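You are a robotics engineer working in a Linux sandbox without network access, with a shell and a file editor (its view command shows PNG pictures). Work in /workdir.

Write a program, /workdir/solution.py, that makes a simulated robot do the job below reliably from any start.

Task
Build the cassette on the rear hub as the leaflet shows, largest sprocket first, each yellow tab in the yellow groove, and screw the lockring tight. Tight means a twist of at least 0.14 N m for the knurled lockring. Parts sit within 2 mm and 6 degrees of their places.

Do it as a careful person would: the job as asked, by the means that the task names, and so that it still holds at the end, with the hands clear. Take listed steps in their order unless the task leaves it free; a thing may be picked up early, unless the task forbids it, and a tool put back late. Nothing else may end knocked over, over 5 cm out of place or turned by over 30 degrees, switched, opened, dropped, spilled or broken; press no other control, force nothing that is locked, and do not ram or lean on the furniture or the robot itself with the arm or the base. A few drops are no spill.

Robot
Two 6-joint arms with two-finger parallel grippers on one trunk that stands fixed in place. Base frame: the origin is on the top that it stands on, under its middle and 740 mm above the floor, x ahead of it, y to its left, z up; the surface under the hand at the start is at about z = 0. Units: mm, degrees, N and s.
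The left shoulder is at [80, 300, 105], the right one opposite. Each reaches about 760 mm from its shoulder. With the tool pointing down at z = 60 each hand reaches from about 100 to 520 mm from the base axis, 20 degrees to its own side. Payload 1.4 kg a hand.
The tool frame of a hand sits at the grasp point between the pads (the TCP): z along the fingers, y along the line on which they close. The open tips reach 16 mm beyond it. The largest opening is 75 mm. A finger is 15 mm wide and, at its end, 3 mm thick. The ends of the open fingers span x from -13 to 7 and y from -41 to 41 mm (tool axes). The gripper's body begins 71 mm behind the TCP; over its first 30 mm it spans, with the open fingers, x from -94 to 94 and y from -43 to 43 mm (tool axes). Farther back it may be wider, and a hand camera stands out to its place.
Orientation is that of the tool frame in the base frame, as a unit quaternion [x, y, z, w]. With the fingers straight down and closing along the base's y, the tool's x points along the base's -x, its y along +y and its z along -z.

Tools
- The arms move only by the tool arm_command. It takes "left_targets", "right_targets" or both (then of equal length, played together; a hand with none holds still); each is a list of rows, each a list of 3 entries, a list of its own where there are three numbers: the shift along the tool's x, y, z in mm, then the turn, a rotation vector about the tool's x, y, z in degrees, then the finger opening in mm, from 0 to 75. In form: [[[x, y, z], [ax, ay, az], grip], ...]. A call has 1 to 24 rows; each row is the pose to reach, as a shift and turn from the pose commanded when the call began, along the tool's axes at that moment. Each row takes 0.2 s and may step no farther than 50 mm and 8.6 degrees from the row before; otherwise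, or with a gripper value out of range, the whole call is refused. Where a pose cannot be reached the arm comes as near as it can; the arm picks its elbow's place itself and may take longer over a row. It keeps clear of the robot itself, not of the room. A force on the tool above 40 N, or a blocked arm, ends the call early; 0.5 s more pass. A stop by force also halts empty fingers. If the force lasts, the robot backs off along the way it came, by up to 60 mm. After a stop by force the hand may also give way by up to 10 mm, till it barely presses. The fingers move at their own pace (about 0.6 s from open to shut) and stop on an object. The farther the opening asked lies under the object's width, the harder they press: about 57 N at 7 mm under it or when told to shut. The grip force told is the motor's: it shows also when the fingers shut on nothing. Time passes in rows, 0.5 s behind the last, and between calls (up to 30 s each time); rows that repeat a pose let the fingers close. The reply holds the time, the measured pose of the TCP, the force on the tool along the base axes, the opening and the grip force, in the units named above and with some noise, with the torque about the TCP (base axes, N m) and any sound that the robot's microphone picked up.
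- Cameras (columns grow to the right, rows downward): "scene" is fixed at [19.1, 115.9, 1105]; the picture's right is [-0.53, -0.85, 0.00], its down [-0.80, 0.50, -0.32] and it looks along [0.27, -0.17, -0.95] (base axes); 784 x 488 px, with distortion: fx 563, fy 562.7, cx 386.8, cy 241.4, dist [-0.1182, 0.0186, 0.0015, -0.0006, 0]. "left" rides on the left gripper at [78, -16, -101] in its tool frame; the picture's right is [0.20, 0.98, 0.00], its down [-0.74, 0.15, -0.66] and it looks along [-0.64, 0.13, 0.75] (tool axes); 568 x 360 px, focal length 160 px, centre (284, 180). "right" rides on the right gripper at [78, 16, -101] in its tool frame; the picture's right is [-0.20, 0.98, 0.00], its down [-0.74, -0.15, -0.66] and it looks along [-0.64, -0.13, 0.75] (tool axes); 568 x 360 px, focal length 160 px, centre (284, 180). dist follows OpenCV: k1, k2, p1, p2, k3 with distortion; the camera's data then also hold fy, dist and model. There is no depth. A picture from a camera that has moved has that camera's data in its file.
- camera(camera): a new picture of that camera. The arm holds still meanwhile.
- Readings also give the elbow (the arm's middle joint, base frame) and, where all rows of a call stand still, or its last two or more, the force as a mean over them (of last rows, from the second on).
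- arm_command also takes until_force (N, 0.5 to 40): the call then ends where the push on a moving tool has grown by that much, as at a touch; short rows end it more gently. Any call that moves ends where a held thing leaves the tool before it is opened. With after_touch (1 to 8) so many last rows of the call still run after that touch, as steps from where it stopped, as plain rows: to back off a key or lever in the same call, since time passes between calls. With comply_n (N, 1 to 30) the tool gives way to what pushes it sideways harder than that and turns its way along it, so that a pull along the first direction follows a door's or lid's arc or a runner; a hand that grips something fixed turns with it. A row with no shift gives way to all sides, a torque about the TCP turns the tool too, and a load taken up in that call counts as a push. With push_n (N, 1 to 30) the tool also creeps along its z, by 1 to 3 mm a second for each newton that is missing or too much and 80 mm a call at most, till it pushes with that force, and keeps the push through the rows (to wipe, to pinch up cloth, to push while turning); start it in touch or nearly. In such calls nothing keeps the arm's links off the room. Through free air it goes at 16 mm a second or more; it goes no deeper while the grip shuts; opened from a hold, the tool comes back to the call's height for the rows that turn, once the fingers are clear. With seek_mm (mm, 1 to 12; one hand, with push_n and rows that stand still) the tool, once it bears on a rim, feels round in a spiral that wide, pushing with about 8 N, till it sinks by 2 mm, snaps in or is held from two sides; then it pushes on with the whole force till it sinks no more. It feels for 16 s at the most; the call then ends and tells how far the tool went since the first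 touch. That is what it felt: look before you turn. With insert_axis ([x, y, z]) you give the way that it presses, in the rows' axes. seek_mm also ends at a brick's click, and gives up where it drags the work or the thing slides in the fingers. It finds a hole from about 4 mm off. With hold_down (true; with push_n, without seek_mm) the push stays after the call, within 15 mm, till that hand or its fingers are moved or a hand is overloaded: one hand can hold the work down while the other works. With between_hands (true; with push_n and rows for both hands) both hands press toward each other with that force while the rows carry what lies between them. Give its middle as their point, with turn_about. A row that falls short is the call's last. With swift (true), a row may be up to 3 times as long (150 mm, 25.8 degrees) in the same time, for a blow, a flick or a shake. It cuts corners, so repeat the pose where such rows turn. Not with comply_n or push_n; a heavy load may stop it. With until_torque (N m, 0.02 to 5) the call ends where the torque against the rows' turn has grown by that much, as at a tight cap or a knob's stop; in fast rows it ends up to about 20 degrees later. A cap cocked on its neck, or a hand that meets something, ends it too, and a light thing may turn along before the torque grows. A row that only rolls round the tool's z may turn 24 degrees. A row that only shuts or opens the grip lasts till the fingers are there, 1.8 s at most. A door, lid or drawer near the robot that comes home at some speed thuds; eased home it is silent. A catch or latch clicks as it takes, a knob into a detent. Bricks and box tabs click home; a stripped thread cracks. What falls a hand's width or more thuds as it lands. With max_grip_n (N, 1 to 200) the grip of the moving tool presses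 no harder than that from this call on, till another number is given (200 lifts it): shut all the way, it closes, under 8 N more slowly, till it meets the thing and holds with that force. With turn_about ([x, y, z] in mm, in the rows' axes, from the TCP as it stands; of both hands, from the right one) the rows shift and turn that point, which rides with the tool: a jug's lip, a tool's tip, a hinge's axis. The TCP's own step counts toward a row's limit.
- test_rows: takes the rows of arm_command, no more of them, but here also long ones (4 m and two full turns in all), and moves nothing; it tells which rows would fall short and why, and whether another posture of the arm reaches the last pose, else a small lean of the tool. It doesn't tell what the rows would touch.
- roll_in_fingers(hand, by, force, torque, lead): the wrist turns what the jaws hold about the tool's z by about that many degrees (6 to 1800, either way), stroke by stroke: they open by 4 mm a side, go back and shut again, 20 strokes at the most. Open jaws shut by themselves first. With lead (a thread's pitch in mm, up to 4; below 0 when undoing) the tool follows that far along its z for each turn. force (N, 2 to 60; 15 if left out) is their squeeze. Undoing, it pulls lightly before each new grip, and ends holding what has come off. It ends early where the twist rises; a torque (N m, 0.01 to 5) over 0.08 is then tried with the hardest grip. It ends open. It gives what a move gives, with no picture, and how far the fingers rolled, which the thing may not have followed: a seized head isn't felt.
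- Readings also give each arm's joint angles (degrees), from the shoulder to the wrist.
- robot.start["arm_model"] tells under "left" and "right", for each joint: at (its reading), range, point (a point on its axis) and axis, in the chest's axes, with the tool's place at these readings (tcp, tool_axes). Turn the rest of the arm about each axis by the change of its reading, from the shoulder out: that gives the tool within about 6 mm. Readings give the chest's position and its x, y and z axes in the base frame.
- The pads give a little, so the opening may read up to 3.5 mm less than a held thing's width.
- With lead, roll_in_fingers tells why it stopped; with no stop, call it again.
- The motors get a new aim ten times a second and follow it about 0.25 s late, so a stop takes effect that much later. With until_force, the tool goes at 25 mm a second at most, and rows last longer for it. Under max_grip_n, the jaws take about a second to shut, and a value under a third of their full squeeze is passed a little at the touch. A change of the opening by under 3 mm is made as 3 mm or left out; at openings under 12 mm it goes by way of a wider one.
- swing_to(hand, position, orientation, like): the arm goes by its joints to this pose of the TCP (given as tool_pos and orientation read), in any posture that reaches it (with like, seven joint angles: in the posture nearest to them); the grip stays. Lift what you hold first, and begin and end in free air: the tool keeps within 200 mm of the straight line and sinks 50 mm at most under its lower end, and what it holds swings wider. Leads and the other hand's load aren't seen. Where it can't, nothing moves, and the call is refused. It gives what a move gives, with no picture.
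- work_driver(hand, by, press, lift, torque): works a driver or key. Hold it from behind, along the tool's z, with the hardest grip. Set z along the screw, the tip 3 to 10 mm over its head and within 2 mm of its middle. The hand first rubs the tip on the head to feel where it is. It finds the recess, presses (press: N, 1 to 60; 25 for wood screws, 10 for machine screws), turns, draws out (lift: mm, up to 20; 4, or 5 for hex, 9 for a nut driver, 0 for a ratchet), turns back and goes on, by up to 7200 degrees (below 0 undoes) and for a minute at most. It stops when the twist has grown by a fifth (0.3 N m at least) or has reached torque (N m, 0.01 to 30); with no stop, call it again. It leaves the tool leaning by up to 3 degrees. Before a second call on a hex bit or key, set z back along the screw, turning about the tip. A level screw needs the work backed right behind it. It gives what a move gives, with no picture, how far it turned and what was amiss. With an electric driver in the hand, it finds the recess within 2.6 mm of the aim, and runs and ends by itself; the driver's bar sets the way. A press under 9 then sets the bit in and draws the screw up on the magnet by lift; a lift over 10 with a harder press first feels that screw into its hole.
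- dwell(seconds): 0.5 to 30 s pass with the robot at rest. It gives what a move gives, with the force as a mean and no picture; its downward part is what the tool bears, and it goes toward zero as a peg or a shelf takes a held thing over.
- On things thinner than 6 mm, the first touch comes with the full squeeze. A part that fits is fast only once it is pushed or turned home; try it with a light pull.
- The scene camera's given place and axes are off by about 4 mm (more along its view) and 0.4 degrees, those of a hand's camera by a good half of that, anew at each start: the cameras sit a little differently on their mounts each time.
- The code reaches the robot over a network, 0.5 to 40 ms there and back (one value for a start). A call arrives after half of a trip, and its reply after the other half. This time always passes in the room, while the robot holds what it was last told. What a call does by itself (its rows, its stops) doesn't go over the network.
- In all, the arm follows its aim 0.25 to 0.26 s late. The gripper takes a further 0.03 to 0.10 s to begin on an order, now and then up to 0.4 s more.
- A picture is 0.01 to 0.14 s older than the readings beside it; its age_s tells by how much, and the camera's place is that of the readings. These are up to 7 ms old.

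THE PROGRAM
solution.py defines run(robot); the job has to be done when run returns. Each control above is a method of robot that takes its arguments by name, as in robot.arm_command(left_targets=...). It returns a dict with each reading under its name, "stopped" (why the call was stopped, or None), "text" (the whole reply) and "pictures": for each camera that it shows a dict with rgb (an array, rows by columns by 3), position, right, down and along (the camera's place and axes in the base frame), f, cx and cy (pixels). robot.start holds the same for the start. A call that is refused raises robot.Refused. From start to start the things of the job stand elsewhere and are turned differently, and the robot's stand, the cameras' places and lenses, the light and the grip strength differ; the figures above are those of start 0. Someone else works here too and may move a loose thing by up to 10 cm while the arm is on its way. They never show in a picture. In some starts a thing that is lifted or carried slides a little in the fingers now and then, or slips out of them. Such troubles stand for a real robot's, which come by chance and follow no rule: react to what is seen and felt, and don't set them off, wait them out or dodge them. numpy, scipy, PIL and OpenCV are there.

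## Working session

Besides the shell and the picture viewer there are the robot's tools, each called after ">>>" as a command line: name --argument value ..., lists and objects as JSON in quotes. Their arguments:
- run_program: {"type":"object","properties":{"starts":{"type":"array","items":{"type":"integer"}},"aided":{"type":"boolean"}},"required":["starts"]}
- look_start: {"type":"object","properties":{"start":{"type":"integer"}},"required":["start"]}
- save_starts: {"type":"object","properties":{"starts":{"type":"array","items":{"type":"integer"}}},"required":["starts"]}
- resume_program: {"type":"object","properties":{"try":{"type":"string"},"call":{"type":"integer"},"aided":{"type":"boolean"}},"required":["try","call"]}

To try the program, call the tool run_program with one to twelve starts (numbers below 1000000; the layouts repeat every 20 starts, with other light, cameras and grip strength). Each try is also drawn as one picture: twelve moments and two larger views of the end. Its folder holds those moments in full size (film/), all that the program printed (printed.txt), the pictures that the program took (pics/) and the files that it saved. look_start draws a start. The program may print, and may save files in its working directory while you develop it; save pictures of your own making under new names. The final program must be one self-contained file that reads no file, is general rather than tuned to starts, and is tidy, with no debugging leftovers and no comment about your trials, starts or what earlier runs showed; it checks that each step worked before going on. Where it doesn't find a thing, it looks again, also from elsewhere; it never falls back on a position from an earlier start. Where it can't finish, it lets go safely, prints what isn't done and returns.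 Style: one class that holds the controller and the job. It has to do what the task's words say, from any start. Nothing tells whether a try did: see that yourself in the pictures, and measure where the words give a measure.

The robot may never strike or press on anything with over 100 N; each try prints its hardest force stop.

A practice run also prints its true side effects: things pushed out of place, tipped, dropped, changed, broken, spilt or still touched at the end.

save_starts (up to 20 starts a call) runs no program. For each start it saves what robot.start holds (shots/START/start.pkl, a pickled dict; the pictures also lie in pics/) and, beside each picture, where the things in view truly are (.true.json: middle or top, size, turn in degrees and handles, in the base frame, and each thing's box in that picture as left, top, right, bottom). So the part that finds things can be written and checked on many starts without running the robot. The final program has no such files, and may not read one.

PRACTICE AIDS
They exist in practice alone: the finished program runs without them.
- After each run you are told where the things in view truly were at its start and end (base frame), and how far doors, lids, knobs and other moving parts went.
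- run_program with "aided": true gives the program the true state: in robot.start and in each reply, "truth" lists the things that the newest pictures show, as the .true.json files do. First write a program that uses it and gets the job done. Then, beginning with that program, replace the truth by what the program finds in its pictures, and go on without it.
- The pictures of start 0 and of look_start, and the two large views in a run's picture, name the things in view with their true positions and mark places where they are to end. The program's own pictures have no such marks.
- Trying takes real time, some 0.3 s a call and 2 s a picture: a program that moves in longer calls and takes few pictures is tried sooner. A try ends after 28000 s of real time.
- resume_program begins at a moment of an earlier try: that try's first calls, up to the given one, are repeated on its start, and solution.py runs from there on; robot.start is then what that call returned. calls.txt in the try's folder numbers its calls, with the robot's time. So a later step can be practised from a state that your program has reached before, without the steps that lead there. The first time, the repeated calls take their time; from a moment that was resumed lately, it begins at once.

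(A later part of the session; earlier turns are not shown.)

>>> run_program --starts '[13,0,2,5,4,1,9,6,7,18]' --aided true

```text
start 13: the program ran to its end; ended at 343 s after 268 calls; force stops 0; side effects: none; picture: runs/055_start13/film.png
truly, at the start (base frame, mm): twenty eight tooth sprocket middle [375.0, 135.0, 17.0], turned -82.0 degrees; cassette spacer middle [176.0, 44.0, 17.0], turned -90.0 degrees; twenty six tooth sprocket middle [378.0, -498.0, 17.0], turned -104.0 degrees; cassette spacer middle [176.0, -31.0, 17.0], turned -90.0 degrees; twenty four tooth sprocket middle [385.0, -10.0, 17.0], turned -85.0 degrees; cassette spacer middle [176.0, -106.0, 17.0], turned -90.0 degrees; twenty two tooth sprocket middle [388.0, -360.0, 17.0], turned -73.0 degrees; twenty tooth sprocket middle [235.0, 150.0, 17.0], turned -99.0 degrees; eighteen tooth sprocket middle [245.0, -515.0, 17.0], turned -78.0 degrees; cassette spacer middle [176.0, -331.0, 17.0], turned -90.0 degrees; sixteen tooth sprocket middle [260.0, 35.0, 17.0], turned -96.0 degrees; cassette spacer middle [176.0, -406.0, 17.0], turned -90.0 degrees; fourteen tooth sprocket middle [270.0, -408.0, 17.0], turned -106.0 degrees; twelve tooth sprocket middle [270.0, -58.0, 18.0], turned -80.0 degrees; knurled lockring middle [241.0, -278.0, 15.0], turned -83.0 degrees; rear hub middle [300.0, -180.0, 79.0], turned -90.0 degrees
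truly, at the end (base frame, mm): twenty eight tooth sprocket middle [300.0, -180.0, 106.0], turned -90.0 degrees; cassette spacer middle [176.0, 44.0, 17.0], turned -90.0 degrees; twenty six tooth sprocket middle [300.0, -180.0, 110.0], turned -90.0 degrees; cassette spacer middle [176.0, -31.0, 17.0], turned -90.0 degrees; twenty four tooth sprocket middle [300.0, -180.0, 115.0], turned -90.0 degrees; cassette spacer middle [176.0, -106.0, 17.0], turned -90.0 degrees; twenty two tooth sprocket middle [388.0, -360.0, 17.0], turned -73.0 degrees; twenty tooth sprocket middle [235.0, 150.0, 17.0], turned -99.0 degrees; cassette spacer middle [301.0, -181.0, 117.0], turned -33.0 degrees; eighteen tooth sprocket middle [245.0, -515.0, 17.0], turned -78.0 degrees; sixteen tooth sprocket middle [260.0, 35.0, 17.0], turned -96.0 degrees; cassette spacer middle [300.0, -181.0, 108.0], turned -76.0 degrees; fourteen tooth sprocket middle [270.0, -408.0, 17.0], turned -106.0 degrees; twelve tooth sprocket middle [270.0, -58.0, 18.0], turned -80.0 degrees; knurled lockring middle [241.0, -278.0, 15.0], turned -83.0 degrees; rear hub middle [300.0, -180.0, 79.0], turned -90.0 degrees
-0.1 p1.5; rel 57 0.83 0.2 
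#240 sp r10,-30; g -0.5 p2.5; hooked 0.0 -0.3 -4.7 0.1 1.3 0.1 p2.5; rel 65 1.00 -0.3 
DONE

start 0: the program ran to its end; ended at 696 s after 330 calls; force stops 0; side effects: none; picture: runs/055_start0/film.png
truly, at the start (base frame, mm): twenty eight tooth sprocket middle [425.0, 185.0, 17.0], turned -82.0 degrees; cassette spacer middle [226.0, 94.0, 17.0], turned -90.0 degrees; twenty six tooth sprocket middle [428.0, -448.0, 17.0], turned -104.0 degrees; cassette spacer middle [226.0, 19.0, 17.0], turned -90.0 degrees; twenty four tooth sprocket middle [435.0, 40.0, 17.0], turned -85.0 degrees; cassette spacer middle [226.0, -56.0, 17.0], turned -90.0 degrees; twenty two tooth sprocket middle [438.0, -310.0, 17.0], turned -73.0 degrees; cassette spacer middle [226.0, -131.0, 17.0], turned -90.0 degrees; twenty tooth sprocket middle [285.0, 200.0, 17.0], turned -99.0 degrees; cassette spacer middle [226.0, -206.0, 17.0], turned -90.0 degrees; eighteen tooth sprocket middle [295.0, -465.0, 17.0], turned -78.0 degrees; cassette spacer middle [226.0, -281.0, 17.0], turned -90.0 degrees; sixteen tooth sprocket middle [310.0, 85.0, 17.0], turned -96.0 degrees; cassette spacer middle [226.0, -356.0, 17.0], turned -90.0 degrees; fourteen tooth sprocket middle [320.0, -358.0, 17.0], turned -106.0 degrees; twelve tooth sprocket middle [320.0, -8.0, 18.0], turned -80.0 degrees
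truly, at the end (base frame, mm): twenty eight tooth sprocket middle [350.0, -136.0, 138.0], turned -122.0 degrees; cassette spacer middle [226.0, 94.0, 17.0], turned -90.0 degrees; twenty six tooth sprocket middle [428.0, -448.0, 17.0], turned -104.0 degrees; cassette spacer middle [226.0, 19.0, 17.0], turned -90.0 degrees; twenty four tooth sprocket middle [435.0, 40.0, 17.0], turned -85.0 degrees; cassette spacer middle [226.0, -56.0, 17.0], turned -90.0 degrees; twenty two tooth sprocket middle [438.0, -310.0, 17.0], turned -73.0 degrees; cassette spacer middle [226.0, -131.0, 17.0], turned -90.0 degrees; twenty tooth sprocket middle [285.0, 200.0, 17.0], turned -99.0 degrees; cassette spacer middle [226.0, -206.0, 17.0], turned -90.0 degrees; eighteen tooth sprocket middle [295.0, -465.0, 17.0], turned -78.0 degrees; cassette spacer middle [226.0, -281.0, 17.0], turned -90.0 degrees; sixteen tooth sprocket middle [310.0, 85.0, 17.0], turned -96.0 degrees; cassette spacer middle [226.0, -356.0, 17.0], turned -90.0 degrees; fourteen tooth sprocket middle [320.0, -358.0, 17.0], turned -106.0 degrees; twelve tooth sprocket middle [320.0, -8.0, 18.0], turned -80.0 degrees
 RuntimeError('too many calls')
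                      ^^^^^^^^^^^^^^^^^^^^^^^^^^^^^^^^^^^^
RuntimeError: too many calls

start 2: the program ran to its end; ended at 709 s after 330 calls; force stops 0; side effects: none; picture: runs/055_start2/film.png
truly, at the start (base frame, mm): twenty eight tooth sprocket middle [425.0, 335.0, 17.0], turned -82.0 degrees; cassette spacer middle [226.0, 244.0, 17.0], turned -90.0 degrees; twenty six tooth sprocket middle [428.0, -298.0, 17.0], turned -104.0 degrees; cassette spacer middle [226.0, 169.0, 17.0], turned -90.0 degrees; twenty four tooth sprocket middle [435.0, 190.0, 17.0], turned -85.0 degrees; cassette spacer middle [226.0, 94.0, 17.0], turned -90.0 degrees; twenty two tooth sprocket middle [438.0, -160.0, 17.0], turned -73.0 degrees; cassette spacer middle [226.0, 19.0, 17.0], turned -90.0 degrees; twenty tooth sprocket middle [285.0, 350.0, 17.0], turned -99.0 degrees; cassette spacer middle [226.0, -56.0, 17.0], turned -90.0 degrees; eighteen tooth sprocket middle [295.0, -315.0, 17.0], turned -78.0 degrees; cassette spacer middle [226.0, -131.0, 17.0], turned -90.0 degrees; sixteen tooth sprocket middle [310.0, 235.0, 17.0], turned -96.0 degrees; cassette spacer middle [226.0, -206.0, 17.0], turned -90.0 degrees; fourteen tooth sprocket middle [320.0, -208.0, 17.0], turned -106.0 degrees; twelve tooth sprocket middle [320.0, 142.0, 18.0], turned -80.0 degrees
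truly, at the end (base frame, mm): twenty eight tooth sprocket middle [425.0, 335.0, 17.0], turned -82.0 degrees; cassette spacer middle [226.0, 244.0, 17.0], turned -90.0 degrees; twenty six tooth sprocket middle [393.0, 105.0, 19.0], turned 127.0 degrees; cassette spacer middle [226.0, 169.0, 17.0], turned -90.0 degrees; twenty four tooth sprocket middle [435.0, 190.0, 17.0], turned -85.0 degrees; cassette spacer middle [226.0, 94.0, 17.0], turned -90.0 degrees; twenty two tooth sprocket middle [438.0, -160.0, 17.0], turned -73.0 degrees; cassette spacer middle [226.0, 19.0, 17.0], turned -90.0 degrees; twenty tooth sprocket middle [285.0, 350.0, 17.0], turned -99.0 degrees; cassette spacer middle [226.0, -56.0, 17.0], turned -90.0 degrees; eighteen tooth sprocket middle [295.0, -315.0, 17.0], turned -78.0 degrees; cassette spacer middle [226.0, -131.0, 17.0], turned -90.0 degrees; sixteen tooth sprocket middle [310.0, 235.0, 17.0], turned -96.0 degrees; cassette spacer middle [226.0, -206.0, 17.0], turned -90.0 degrees; fourteen tooth sprocket middle [320.0, -208.0, 17.0], turned -106.0 degrees; twelve tooth sprocket middle [326.0, 144.0, 22.0], turned -86.0 degrees
 RuntimeError('too many calls')
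                      ^^^^^^^^^^^^^^^^^^^^^^^^^^^^^^^^^^^^
RuntimeError: too many calls

start 5: the program ran to its end; ended at 577 s after 330 calls; force stops 0; side effects: cog is still touched; picture: runs/055_start5/film.png
truly, at the start (base frame, mm): twenty eight tooth sprocket middle [425.0, 235.0, 17.0], turned -82.0 degrees; cassette spacer middle [226.0, 144.0, 17.0], turned -90.0 degrees; twenty six tooth sprocket middle [428.0, -398.0, 17.0], turned -104.0 degrees; cassette spacer middle [226.0, 69.0, 17.0], turned -90.0 degrees; twenty four tooth sprocket middle [435.0, 90.0, 17.0], turned -85.0 degrees; cassette spacer middle [226.0, -6.0, 17.0], turned -90.0 degrees; twenty two tooth sprocket middle [438.0, -260.0, 17.0], turned -73.0 degrees; cassette spacer middle [226.0, -81.0, 17.0], turned -90.0 degrees; twenty tooth sprocket middle [285.0, 250.0, 17.0], turned -99.0 degrees; cassette spacer middle [226.0, -156.0, 17.0], turned -90.0 degrees; eighteen tooth sprocket middle [295.0, -415.0, 17.0], turned -78.0 degrees; cassette spacer middle [226.0, -231.0, 17.0], turned -90.0 degrees; sixteen tooth sprocket middle [310.0, 135.0, 17.0], turned -96.0 degrees; cassette spacer middle [226.0, -306.0, 17.0], turned -90.0 degrees; fourteen tooth sprocket middle [320.0, -308.0, 17.0], turned -106.0 degrees; twelve tooth sprocket middle [320.0, 42.0, 18.0], turned -80.0 degrees
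truly, at the end (base frame, mm): twenty eight tooth sprocket middle [345.0, -72.0, 106.0], turned -91.0 degrees; twenty six tooth sprocket middle [428.0, -398.0, 17.0], turned -104.0 degrees; cassette spacer middle [226.0, 69.0, 17.0], turned -90.0 degrees; twenty four tooth sprocket middle [435.0, 90.0, 17.0], turned -85.0 degrees; twenty two tooth sprocket middle [345.0, -78.0, 164.0], turned -89.0 degrees; cassette spacer middle [226.0, -81.0, 17.0], turned -90.0 degrees; twenty tooth sprocket middle [285.0, 250.0, 17.0], turned -99.0 degrees; cassette spacer middle [226.0, -156.0, 17.0], turned -90.0 degrees; eighteen tooth sprocket middle [295.0, -415.0, 17.0], turned -78.0 degrees; cassette spacer middle [226.0, -231.0, 17.0], turned -90.0 degrees; sixteen tooth sprocket middle [310.0, 135.0, 17.0], turned -96.0 degrees; cassette spacer middle [226.0, -306.0, 17.0], turned -90.0 degrees; fourteen tooth sprocket middle [320.0, -308.0, 17.0], turned -106.0 degrees; knurled lockring middle [331.0, -186.0, 15.0], turned -20.0 degrees; rear hub middle [345.0, -72.0, 79.0], turned -91.0 degrees; cassette board middle [350.0, -80.0, 8.0], turned -90.0 degrees
 RuntimeError('too many calls')
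                      ^^^^^^^^^^^^^^^^^^^^^^^^^^^^^^^^^^^^
RuntimeError: too many calls

start 4: the program ran to its end; ended at 546 s after 292 calls; force stops 0; side effects: none; picture: runs/055_start4/film.png
truly, at the start (base frame, mm): twenty eight tooth sprocket middle [375.0, 285.0, 17.0], turned -82.0 degrees; cassette spacer middle [176.0, 194.0, 17.0], turned -90.0 degrees; twenty six tooth sprocket middle [378.0, -348.0, 17.0], turned -104.0 degrees; cassette spacer middle [176.0, 119.0, 17.0], turned -90.0 degrees; twenty four tooth sprocket middle [385.0, 140.0, 17.0], turned -85.0 degrees; cassette spacer middle [176.0, 44.0, 17.0], turned -90.0 degrees; twenty two tooth sprocket middle [388.0, -210.0, 17.0], turned -73.0 degrees; cassette spacer middle [176.0, -31.0, 17.0], turned -90.0 degrees; twenty tooth sprocket middle [235.0, 300.0, 17.0], turned -99.0 degrees; cassette spacer middle [176.0, -106.0, 17.0], turned -90.0 degrees; eighteen tooth sprocket middle [245.0, -365.0, 17.0], turned -78.0 degrees; cassette spacer middle [176.0, -181.0, 17.0], turned -90.0 degrees; sixteen tooth sprocket middle [260.0, 185.0, 17.0], turned -96.0 degrees; cassette spacer middle [176.0, -256.0, 17.0], turned -90.0 degrees; fourteen tooth sprocket middle [270.0, -258.0, 17.0], turned -106.0 degrees; twelve tooth sprocket middle [270.0, 92.0, 18.0], turned -80.0 degrees
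truly, at the end (base frame, mm): twenty eight tooth sprocket middle [375.0, 285.0, 17.0], turned -82.0 degrees; cassette spacer middle [176.0, 194.0, 17.0], turned -90.0 degrees; twenty six tooth sprocket middle [378.0, -348.0, 17.0], turned -104.0 degrees; cassette spacer middle [176.0, 119.0, 17.0], turned -90.0 degrees; twenty four tooth sprocket middle [300.0, -30.0, 106.0], turned -90.0 degrees; cassette spacer middle [300.0, -30.0, 108.0], turned -106.0 degrees; twenty two tooth sprocket middle [388.0, -210.0, 17.0], turned -73.0 degrees; cassette spacer middle [176.0, -31.0, 17.0], turned -90.0 degrees; twenty tooth sprocket middle [235.0, 300.0, 17.0], turned -99.0 degrees; cassette spacer middle [176.0, -106.0, 17.0], turned -90.0 degrees; eighteen tooth sprocket middle [298.0, -29.0, 141.0], turned -98.0 degrees; cassette spacer middle [176.0, -181.0, 17.0], turned -90.0 degrees; sixteen tooth sprocket middle [260.0, 185.0, 17.0], turned -96.0 degrees; cassette spacer middle [176.0, -256.0, 17.0], turned -90.0 degrees; fourteen tooth sprocket middle [270.0, -258.0, 17.0], turned -106.0 degrees; twelve tooth sprocket middle [270.0, 93.0, 18.0], turned -80.0 degrees
, 141.0], -98.0, 9)] want 110.3
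 other 0.55 1.8 -1.7 0.3 5.4 6.2 -7.1;TROUBLE the 18-tooth sprocket could not be fitted

start 1: the program ran to its end; ended at 543 s after 330 calls; force stops 0; side effects: none; picture: runs/055_start1/film.png
truly, at the start (base frame, mm): twenty eight tooth sprocket middle [425.0, 285.0, 17.0], turned -82.0 degrees; cassette spacer middle [226.0, 194.0, 17.0], turned -90.0 degrees; twenty six tooth sprocket middle [428.0, -348.0, 17.0], turned -104.0 degrees; cassette spacer middle [226.0, 119.0, 17.0], turned -90.0 degrees; twenty four tooth sprocket middle [435.0, 140.0, 17.0], turned -85.0 degrees; cassette spacer middle [226.0, 44.0, 17.0], turned -90.0 degrees; twenty two tooth sprocket middle [438.0, -210.0, 17.0], turned -73.0 degrees; cassette spacer middle [226.0, -31.0, 17.0], turned -90.0 degrees; twenty tooth sprocket middle [285.0, 300.0, 17.0], turned -99.0 degrees; cassette spacer middle [226.0, -106.0, 17.0], turned -90.0 degrees; eighteen tooth sprocket middle [295.0, -365.0, 17.0], turned -78.0 degrees; cassette spacer middle [226.0, -181.0, 17.0], turned -90.0 degrees; sixteen tooth sprocket middle [310.0, 185.0, 17.0], turned -96.0 degrees; cassette spacer middle [226.0, -256.0, 17.0], turned -90.0 degrees; fourteen tooth sprocket middle [320.0, -258.0, 17.0], turned -106.0 degrees; twelve tooth sprocket middle [320.0, 92.0, 18.0], turned -80.0 degrees
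truly, at the end (base frame, mm): twenty eight tooth sprocket middle [425.0, 285.0, 17.0], turned -82.0 degrees; cassette spacer middle [226.0, 195.0, 17.0], turned -90.0 degrees; twenty six tooth sprocket middle [350.0, -30.0, 106.0], turned -90.0 degrees; cassette spacer middle [350.0, -30.0, 108.0], turned -81.0 degrees; twenty four tooth sprocket middle [435.0, 140.0, 17.0], turned -85.0 degrees; cassette spacer middle [226.0, 45.0, 17.0], turned -90.0 degrees; twenty two tooth sprocket middle [438.0, -210.0, 17.0], turned -73.0 degrees; cassette spacer middle [226.0, -30.0, 17.0], turned -90.0 degrees; twenty tooth sprocket middle [349.0, -25.0, 138.0], turned -90.0 degrees; cassette spacer middle [226.0, -105.0, 17.0], turned -90.0 degrees; eighteen tooth sprocket middle [295.0, -365.0, 17.0], turned -78.0 degrees; cassette spacer middle [226.0, -180.0, 17.0], turned -90.0 degrees; sixteen tooth sprocket middle [310.0, 185.0, 17.0], turned -96.0 degrees; cassette spacer middle [226.0, -255.0, 17.0], turned -90.0 degrees; fourteen tooth sprocket middle [320.0, -258.0, 17.0], turned -106.0 degrees; twelve tooth sprocket middle [320.0, 93.0, 18.0], turned -80.0 degrees
 RuntimeError('too many calls')
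                      ^^^^^^^^^^^^^^^^^^^^^^^^^^^^^^^^^^^^
RuntimeError: too many calls

start 9: the program ran to its end; ended at 465 s after 330 calls; force stops 0; side effects: none; picture: runs/055_start9/film.png
truly, at the start (base frame, mm): twenty eight tooth sprocket middle [425.0, 285.0, 17.0], turned -82.0 degrees; cassette spacer middle [226.0, 194.0, 17.0], turned -90.0 degrees; twenty six tooth sprocket middle [428.0, -348.0, 17.0], turned -104.0 degrees; cassette spacer middle [226.0, 119.0, 17.0], turned -90.0 degrees; twenty four tooth sprocket middle [435.0, 140.0, 17.0], turned -85.0 degrees; cassette spacer middle [226.0, 44.0, 17.0], turned -90.0 degrees; twenty two tooth sprocket middle [438.0, -210.0, 17.0], turned -73.0 degrees; cassette spacer middle [226.0, -31.0, 17.0], turned -90.0 degrees; twenty tooth sprocket middle [285.0, 300.0, 17.0], turned -99.0 degrees; cassette spacer middle [226.0, -106.0, 17.0], turned -90.0 degrees; eighteen tooth sprocket middle [295.0, -365.0, 17.0], turned -78.0 degrees; cassette spacer middle [226.0, -181.0, 17.0], turned -90.0 degrees; sixteen tooth sprocket middle [310.0, 185.0, 17.0], turned -96.0 degrees; cassette spacer middle [226.0, -256.0, 17.0], turned -90.0 degrees; fourteen tooth sprocket middle [320.0, -258.0, 17.0], turned -106.0 degrees; twelve tooth sprocket middle [320.0, 92.0, 18.0], turned -80.0 degrees
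truly, at the end (base frame, mm): twenty eight tooth sprocket middle [350.0, -30.0, 106.0], turned -90.0 degrees; cassette spacer middle [226.0, 194.0, 17.0], turned -90.0 degrees; twenty six tooth sprocket middle [428.0, -348.0, 17.0], turned -104.0 degrees; cassette spacer middle [226.0, 119.0, 17.0], turned -90.0 degrees; twenty four tooth sprocket middle [415.0, 40.0, 19.0], turned -74.0 degrees; cassette spacer middle [350.0, -31.0, 108.0], turned -97.0 degrees; twenty two tooth sprocket middle [438.0, -210.0, 17.0], turned -73.0 degrees; cassette spacer middle [226.0, -31.0, 17.0], turned -90.0 degrees; twenty tooth sprocket middle [285.0, 300.0, 17.0], turned -99.0 degrees; cassette spacer middle [226.0, -106.0, 17.0], turned -90.0 degrees; eighteen tooth sprocket middle [295.0, -365.0, 17.0], turned -78.0 degrees; cassette spacer middle [226.0, -181.0, 17.0], turned -90.0 degrees; sixteen tooth sprocket middle [310.0, 185.0, 17.0], turned -96.0 degrees; cassette spacer middle [226.0, -256.0, 17.0], turned -90.0 degrees; fourteen tooth sprocket middle [320.0, -258.0, 17.0], turned -106.0 degrees; twelve tooth sprocket middle [320.0, 92.0, 18.0], turned -80.0 degrees
 RuntimeError('too many calls')
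                      ^^^^^^^^^^^^^^^^^^^^^^^^^^^^^^^^^^^^
RuntimeError: too many calls

start 6: the program ran to its end; ended at 615 s after 225 calls; force stops 0; side effects: none; picture: runs/055_start6/film.png
truly, at the start (base frame, mm): twenty eight tooth sprocket middle [425.0, 235.0, 17.0], turned -82.0 degrees; cassette spacer middle [226.0, 144.0, 17.0], turned -90.0 degrees; twenty six tooth sprocket middle [428.0, -398.0, 17.0], turned -104.0 degrees; cassette spacer middle [226.0, 69.0, 17.0], turned -90.0 degrees; twenty four tooth sprocket middle [435.0, 90.0, 17.0], turned -85.0 degrees; cassette spacer middle [226.0, -6.0, 17.0], turned -90.0 degrees; twenty two tooth sprocket middle [438.0, -260.0, 17.0], turned -73.0 degrees; cassette spacer middle [226.0, -81.0, 17.0], turned -90.0 degrees; twenty tooth sprocket middle [285.0, 250.0, 17.0], turned -99.0 degrees; cassette spacer middle [226.0, -156.0, 17.0], turned -90.0 degrees; eighteen tooth sprocket middle [295.0, -415.0, 17.0], turned -78.0 degrees; cassette spacer middle [226.0, -231.0, 17.0], turned -90.0 degrees; sixteen tooth sprocket middle [310.0, 135.0, 17.0], turned -96.0 degrees; cassette spacer middle [226.0, -306.0, 17.0], turned -90.0 degrees; fourteen tooth sprocket middle [320.0, -308.0, 17.0], turned -106.0 degrees; twelve tooth sprocket middle [320.0, 42.0, 18.0], turned -80.0 degrees
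truly, at the end (base frame, mm): twenty eight tooth sprocket middle [425.0, 235.0, 17.0], turned -82.0 degrees; cassette spacer middle [226.0, 144.0, 17.0], turned -90.0 degrees; twenty six tooth sprocket middle [428.0, -398.0, 17.0], turned -104.0 degrees; cassette spacer middle [226.0, 69.0, 17.0], turned -90.0 degrees; twenty four tooth sprocket middle [435.0, 90.0, 17.0], turned -85.0 degrees; cassette spacer middle [226.0, -6.0, 17.0], turned -90.0 degrees; twenty two tooth sprocket middle [438.0, -260.0, 17.0], turned -73.0 degrees; cassette spacer middle [226.0, -81.0, 17.0], turned -90.0 degrees; twenty tooth sprocket middle [285.0, 250.0, 17.0], turned -99.0 degrees; cassette spacer middle [226.0, -156.0, 17.0], turned -90.0 degrees; eighteen tooth sprocket middle [349.0, -84.0, 138.0], turned -94.0 degrees; cassette spacer middle [226.0, -231.0, 17.0], turned -90.0 degrees; sixteen tooth sprocket middle [310.0, 135.0, 17.0], turned -96.0 degrees; cassette spacer middle [226.0, -306.0, 17.0], turned -90.0 degrees; fourteen tooth sprocket middle [320.0, -308.0, 17.0], turned -106.0 degrees; twelve tooth sprocket middle [320.0, 42.0, 18.0], turned -80.0 degrees
9.0, -84.0, 138.0], -94.0, 35)];18-tooth sprocket: no grip reaches it
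TROUBLE the 18-tooth sprocket could not be fitted

start 7: the program ran to its end; ended at 550 s after 330 calls; force stops 0; side effects: none; picture: runs/055_start7/film.png
truly, at the start (base frame, mm): twenty eight tooth sprocket middle [425.0, 235.0, 17.0], turned -82.0 degrees; cassette spacer middle [226.0, 144.0, 17.0], turned -90.0 degrees; twenty six tooth sprocket middle [428.0, -398.0, 17.0], turned -104.0 degrees; cassette spacer middle [226.0, 69.0, 17.0], turned -90.0 degrees; twenty four tooth sprocket middle [435.0, 90.0, 17.0], turned -85.0 degrees; cassette spacer middle [226.0, -6.0, 17.0], turned -90.0 degrees; twenty two tooth sprocket middle [438.0, -260.0, 17.0], turned -73.0 degrees; cassette spacer middle [226.0, -81.0, 17.0], turned -90.0 degrees; twenty tooth sprocket middle [285.0, 250.0, 17.0], turned -99.0 degrees; cassette spacer middle [226.0, -156.0, 17.0], turned -90.0 degrees; eighteen tooth sprocket middle [295.0, -415.0, 17.0], turned -78.0 degrees; cassette spacer middle [226.0, -231.0, 17.0], turned -90.0 degrees; sixteen tooth sprocket middle [310.0, 135.0, 17.0], turned -96.0 degrees; cassette spacer middle [226.0, -306.0, 17.0], turned -90.0 degrees; fourteen tooth sprocket middle [320.0, -308.0, 17.0], turned -106.0 degrees; twelve tooth sprocket middle [320.0, 42.0, 18.0], turned -80.0 degrees
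truly, at the end (base frame, mm): twenty eight tooth sprocket middle [425.0, 235.0, 17.0], turned -82.0 degrees; cassette spacer middle [226.0, 144.0, 17.0], turned -90.0 degrees; twenty six tooth sprocket middle [428.0, -398.0, 17.0], turned -104.0 degrees; cassette spacer middle [350.0, -81.0, 112.0], turned -96.0 degrees; twenty four tooth sprocket middle [435.0, 90.0, 17.0], turned -85.0 degrees; twenty two tooth sprocket middle [350.0, -80.0, 106.0], turned -90.0 degrees; cassette spacer middle [226.0, -81.0, 17.0], turned -90.0 degrees; twenty tooth sprocket middle [285.0, 250.0, 17.0], turned -99.0 degrees; cassette spacer middle [226.0, -156.0, 17.0], turned -90.0 degrees; eighteen tooth sprocket middle [295.0, -415.0, 17.0], turned -78.0 degrees; cassette spacer middle [226.0, -231.0, 17.0], turned -90.0 degrees; sixteen tooth sprocket middle [350.0, -80.0, 110.0], turned -90.0 degrees; cassette spacer middle [226.0, -306.0, 17.0], turned -90.0 degrees; fourteen tooth sprocket middle [355.0, -79.0, 138.0], turned -92.0 degrees; twelve tooth sprocket middle [320.0, 42.0, 18.0], turned -80.0 degrees; knurled lockring middle [296.0, -226.0, 15.0], turned 171.0 degrees
 RuntimeError('too many calls')
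                      ^^^^^^^^^^^^^^^^^^^^^^^^^^^^^^^^^^^^
RuntimeError: too many calls

start 18: the program ran to its end; ended at 424 s after 269 calls; force stops 0; side effects: none; picture: runs/055_start18/film.png
truly, at the start (base frame, mm): twenty eight tooth sprocket middle [375.0, 285.0, 17.0], turned -82.0 degrees; cassette spacer middle [176.0, 194.0, 17.0], turned -90.0 degrees; twenty six tooth sprocket middle [378.0, -348.0, 17.0], turned -104.0 degrees; cassette spacer middle [176.0, 119.0, 17.0], turned -90.0 degrees; twenty four tooth sprocket middle [385.0, 140.0, 17.0], turned -85.0 degrees; cassette spacer middle [176.0, 44.0, 17.0], turned -90.0 degrees; twenty two tooth sprocket middle [388.0, -210.0, 17.0], turned -73.0 degrees; cassette spacer middle [176.0, -31.0, 17.0], turned -90.0 degrees; twenty tooth sprocket middle [235.0, 300.0, 17.0], turned -99.0 degrees; cassette spacer middle [176.0, -106.0, 17.0], turned -90.0 degrees; eighteen tooth sprocket middle [245.0, -365.0, 17.0], turned -78.0 degrees; cassette spacer middle [176.0, -181.0, 17.0], turned -90.0 degrees; sixteen tooth sprocket middle [260.0, 185.0, 17.0], turned -96.0 degrees; cassette spacer middle [176.0, -256.0, 17.0], turned -90.0 degrees; fourteen tooth sprocket middle [270.0, -258.0, 17.0], turned -106.0 degrees; twelve tooth sprocket middle [270.0, 92.0, 18.0], turned -80.0 degrees
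truly, at the end (base frame, mm): twenty eight tooth sprocket middle [375.0, 285.0, 17.0], turned -82.0 degrees; cassette spacer middle [176.0, 194.0, 17.0], turned -90.0 degrees; twenty six tooth sprocket middle [378.0, -348.0, 17.0], turned -104.0 degrees; cassette spacer middle [176.0, 119.0, 17.0], turned -90.0 degrees; twenty four tooth sprocket middle [385.0, 140.0, 17.0], turned -85.0 degrees; cassette spacer middle [176.0, 44.0, 17.0], turned -90.0 degrees; twenty two tooth sprocket middle [388.0, -210.0, 17.0], turned -73.0 degrees; cassette spacer middle [301.0, -30.0, 106.0], turned -20.0 degrees; twenty tooth sprocket middle [235.0, 300.0, 17.0], turned -99.0 degrees; cassette spacer middle [176.0, -106.0, 17.0], turned -90.0 degrees; eighteen tooth sprocket middle [245.0, -365.0, 17.0], turned -78.0 degrees; cassette spacer middle [176.0, -181.0, 17.0], turned -90.0 degrees; sixteen tooth sprocket middle [260.0, 185.0, 17.0], turned -96.0 degrees; cassette spacer middle [176.0, -256.0, 17.0], turned -90.0 degrees; fourteen tooth sprocket middle [300.0, -33.0, 157.0], turned -92.0 degrees; twelve tooth sprocket middle [300.0, -30.0, 110.0], turned -90.0 degrees
 r14,30; g -1.3 p2.4;
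DROP far0 304.2 -27.7 157.4;14-tooth sprocket: dropped
 rel 72 0.93 -1.0 
 rel 73 0.88 -0.6 
DONE
```

```bash
cd /workdir && wc -l src/*.py && cat src/y14.py && cat src/y2.py
```

```text
   178 src/arm.py
    21 src/dbg.py
   103 src/dev.py
    13 src/hook.py
   920 src/job.py
   323 src/vis.py
    27 src/x1.py
    23 src/x10.py
    18 src/x11.py
    16 src/x2.py
    18 src/x3.py
    29 src/x4.py
    18 src/x5.py
    22 src/x6.py
    25 src/x7.py
    20 src/x8.py
    23 src/x9.py
    63 src/xlib.py
     8 src/y1.py
    11 src/y10.py
    26 src/y11.py
    19 src/y12.py
    44 src/y13.py
    29 src/y14.py
     5 src/y2.py
    19 src/y3.py
    17 src/y4.py
    19 src/y5.py
    16 src/y6.py
    31 src/y7.py
    15 src/y8.py
    41 src/y9.py
  2160 total
import os
CAP_CALLS=330
class Drop(Dev):
    def mount(s,plan):
        if not s.todo: return Dev.mount(s,plan)
        arm=plan.arm; part=plan.part; R=s.R
        s.bring(plan); t=R.choice([0,0,8]); far=R.random()<s.far; a=R.uniform(0,6.28); r=R.uniform(19,25) if far else R.uniform(3,7)
        s.go(arm,s.over(plan,r*np.cos(a),r*np.sin(a),10 if far else 4+t/5,t,R.normal()*3),step=4)
        M=s.tool(arm)@arm.hold; s.jaws(arm,arm.width+9); part.last=M; print('\nDROP far%d'%far,flat(M[:3,3]),end=';')
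        if s.once: s.todo=0
        raise Trouble('dropped')
    def set_on(s,plan): return s.mount(plan) if s.todo else Dev.set_on(s,plan)
    def screw(s,ring): pass
def run(robot):
    k=int(os.getcwd().split('start')[-1]); first,drops,far=MODES[k]
    with logged():
        c=Drop(Counted(robot)); c.R=np.random.default_rng(k); c.far=far; c.once=len(drops)>1
        try:
            c.find_hub(); c.scan(c.parts)
            sp=sorted([p for p in c.parts if p.kind=='spacer'],key=lambda p:p.M[1,3])
            for name in first+drops:
                p=sp[name] if name<7 else c.parts[-1] if name==9 else next(p for p in c.parts if p.name[:2]==str(name))
                c.todo=name in drops
                p.seat=THREAD_START if p.kind=='lockring' else (c.stack[-1].seat if c.stack else SHOULDER)+p.thick
                c.fit(p)
            print('DONE')
        finally: c.dump()
MODES={13:([28,0,26,1,24,2],[],0),0:([],[28],.3),2:([],[26],.5),5:([28,4],[22],.2),4:([24,4],[18],.2),1:([26,5],[20],.3),9:([28,4],[24],.7),
       6:([],[18],0),7:([22],[4,16,5,14],0),18:([],[3,12,9,14],0.2)}
def run(robot):
    with logged():
        c=Dev(Counted(robot))
        try: c.build(); print('DONE')
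        finally: c.dump()
```

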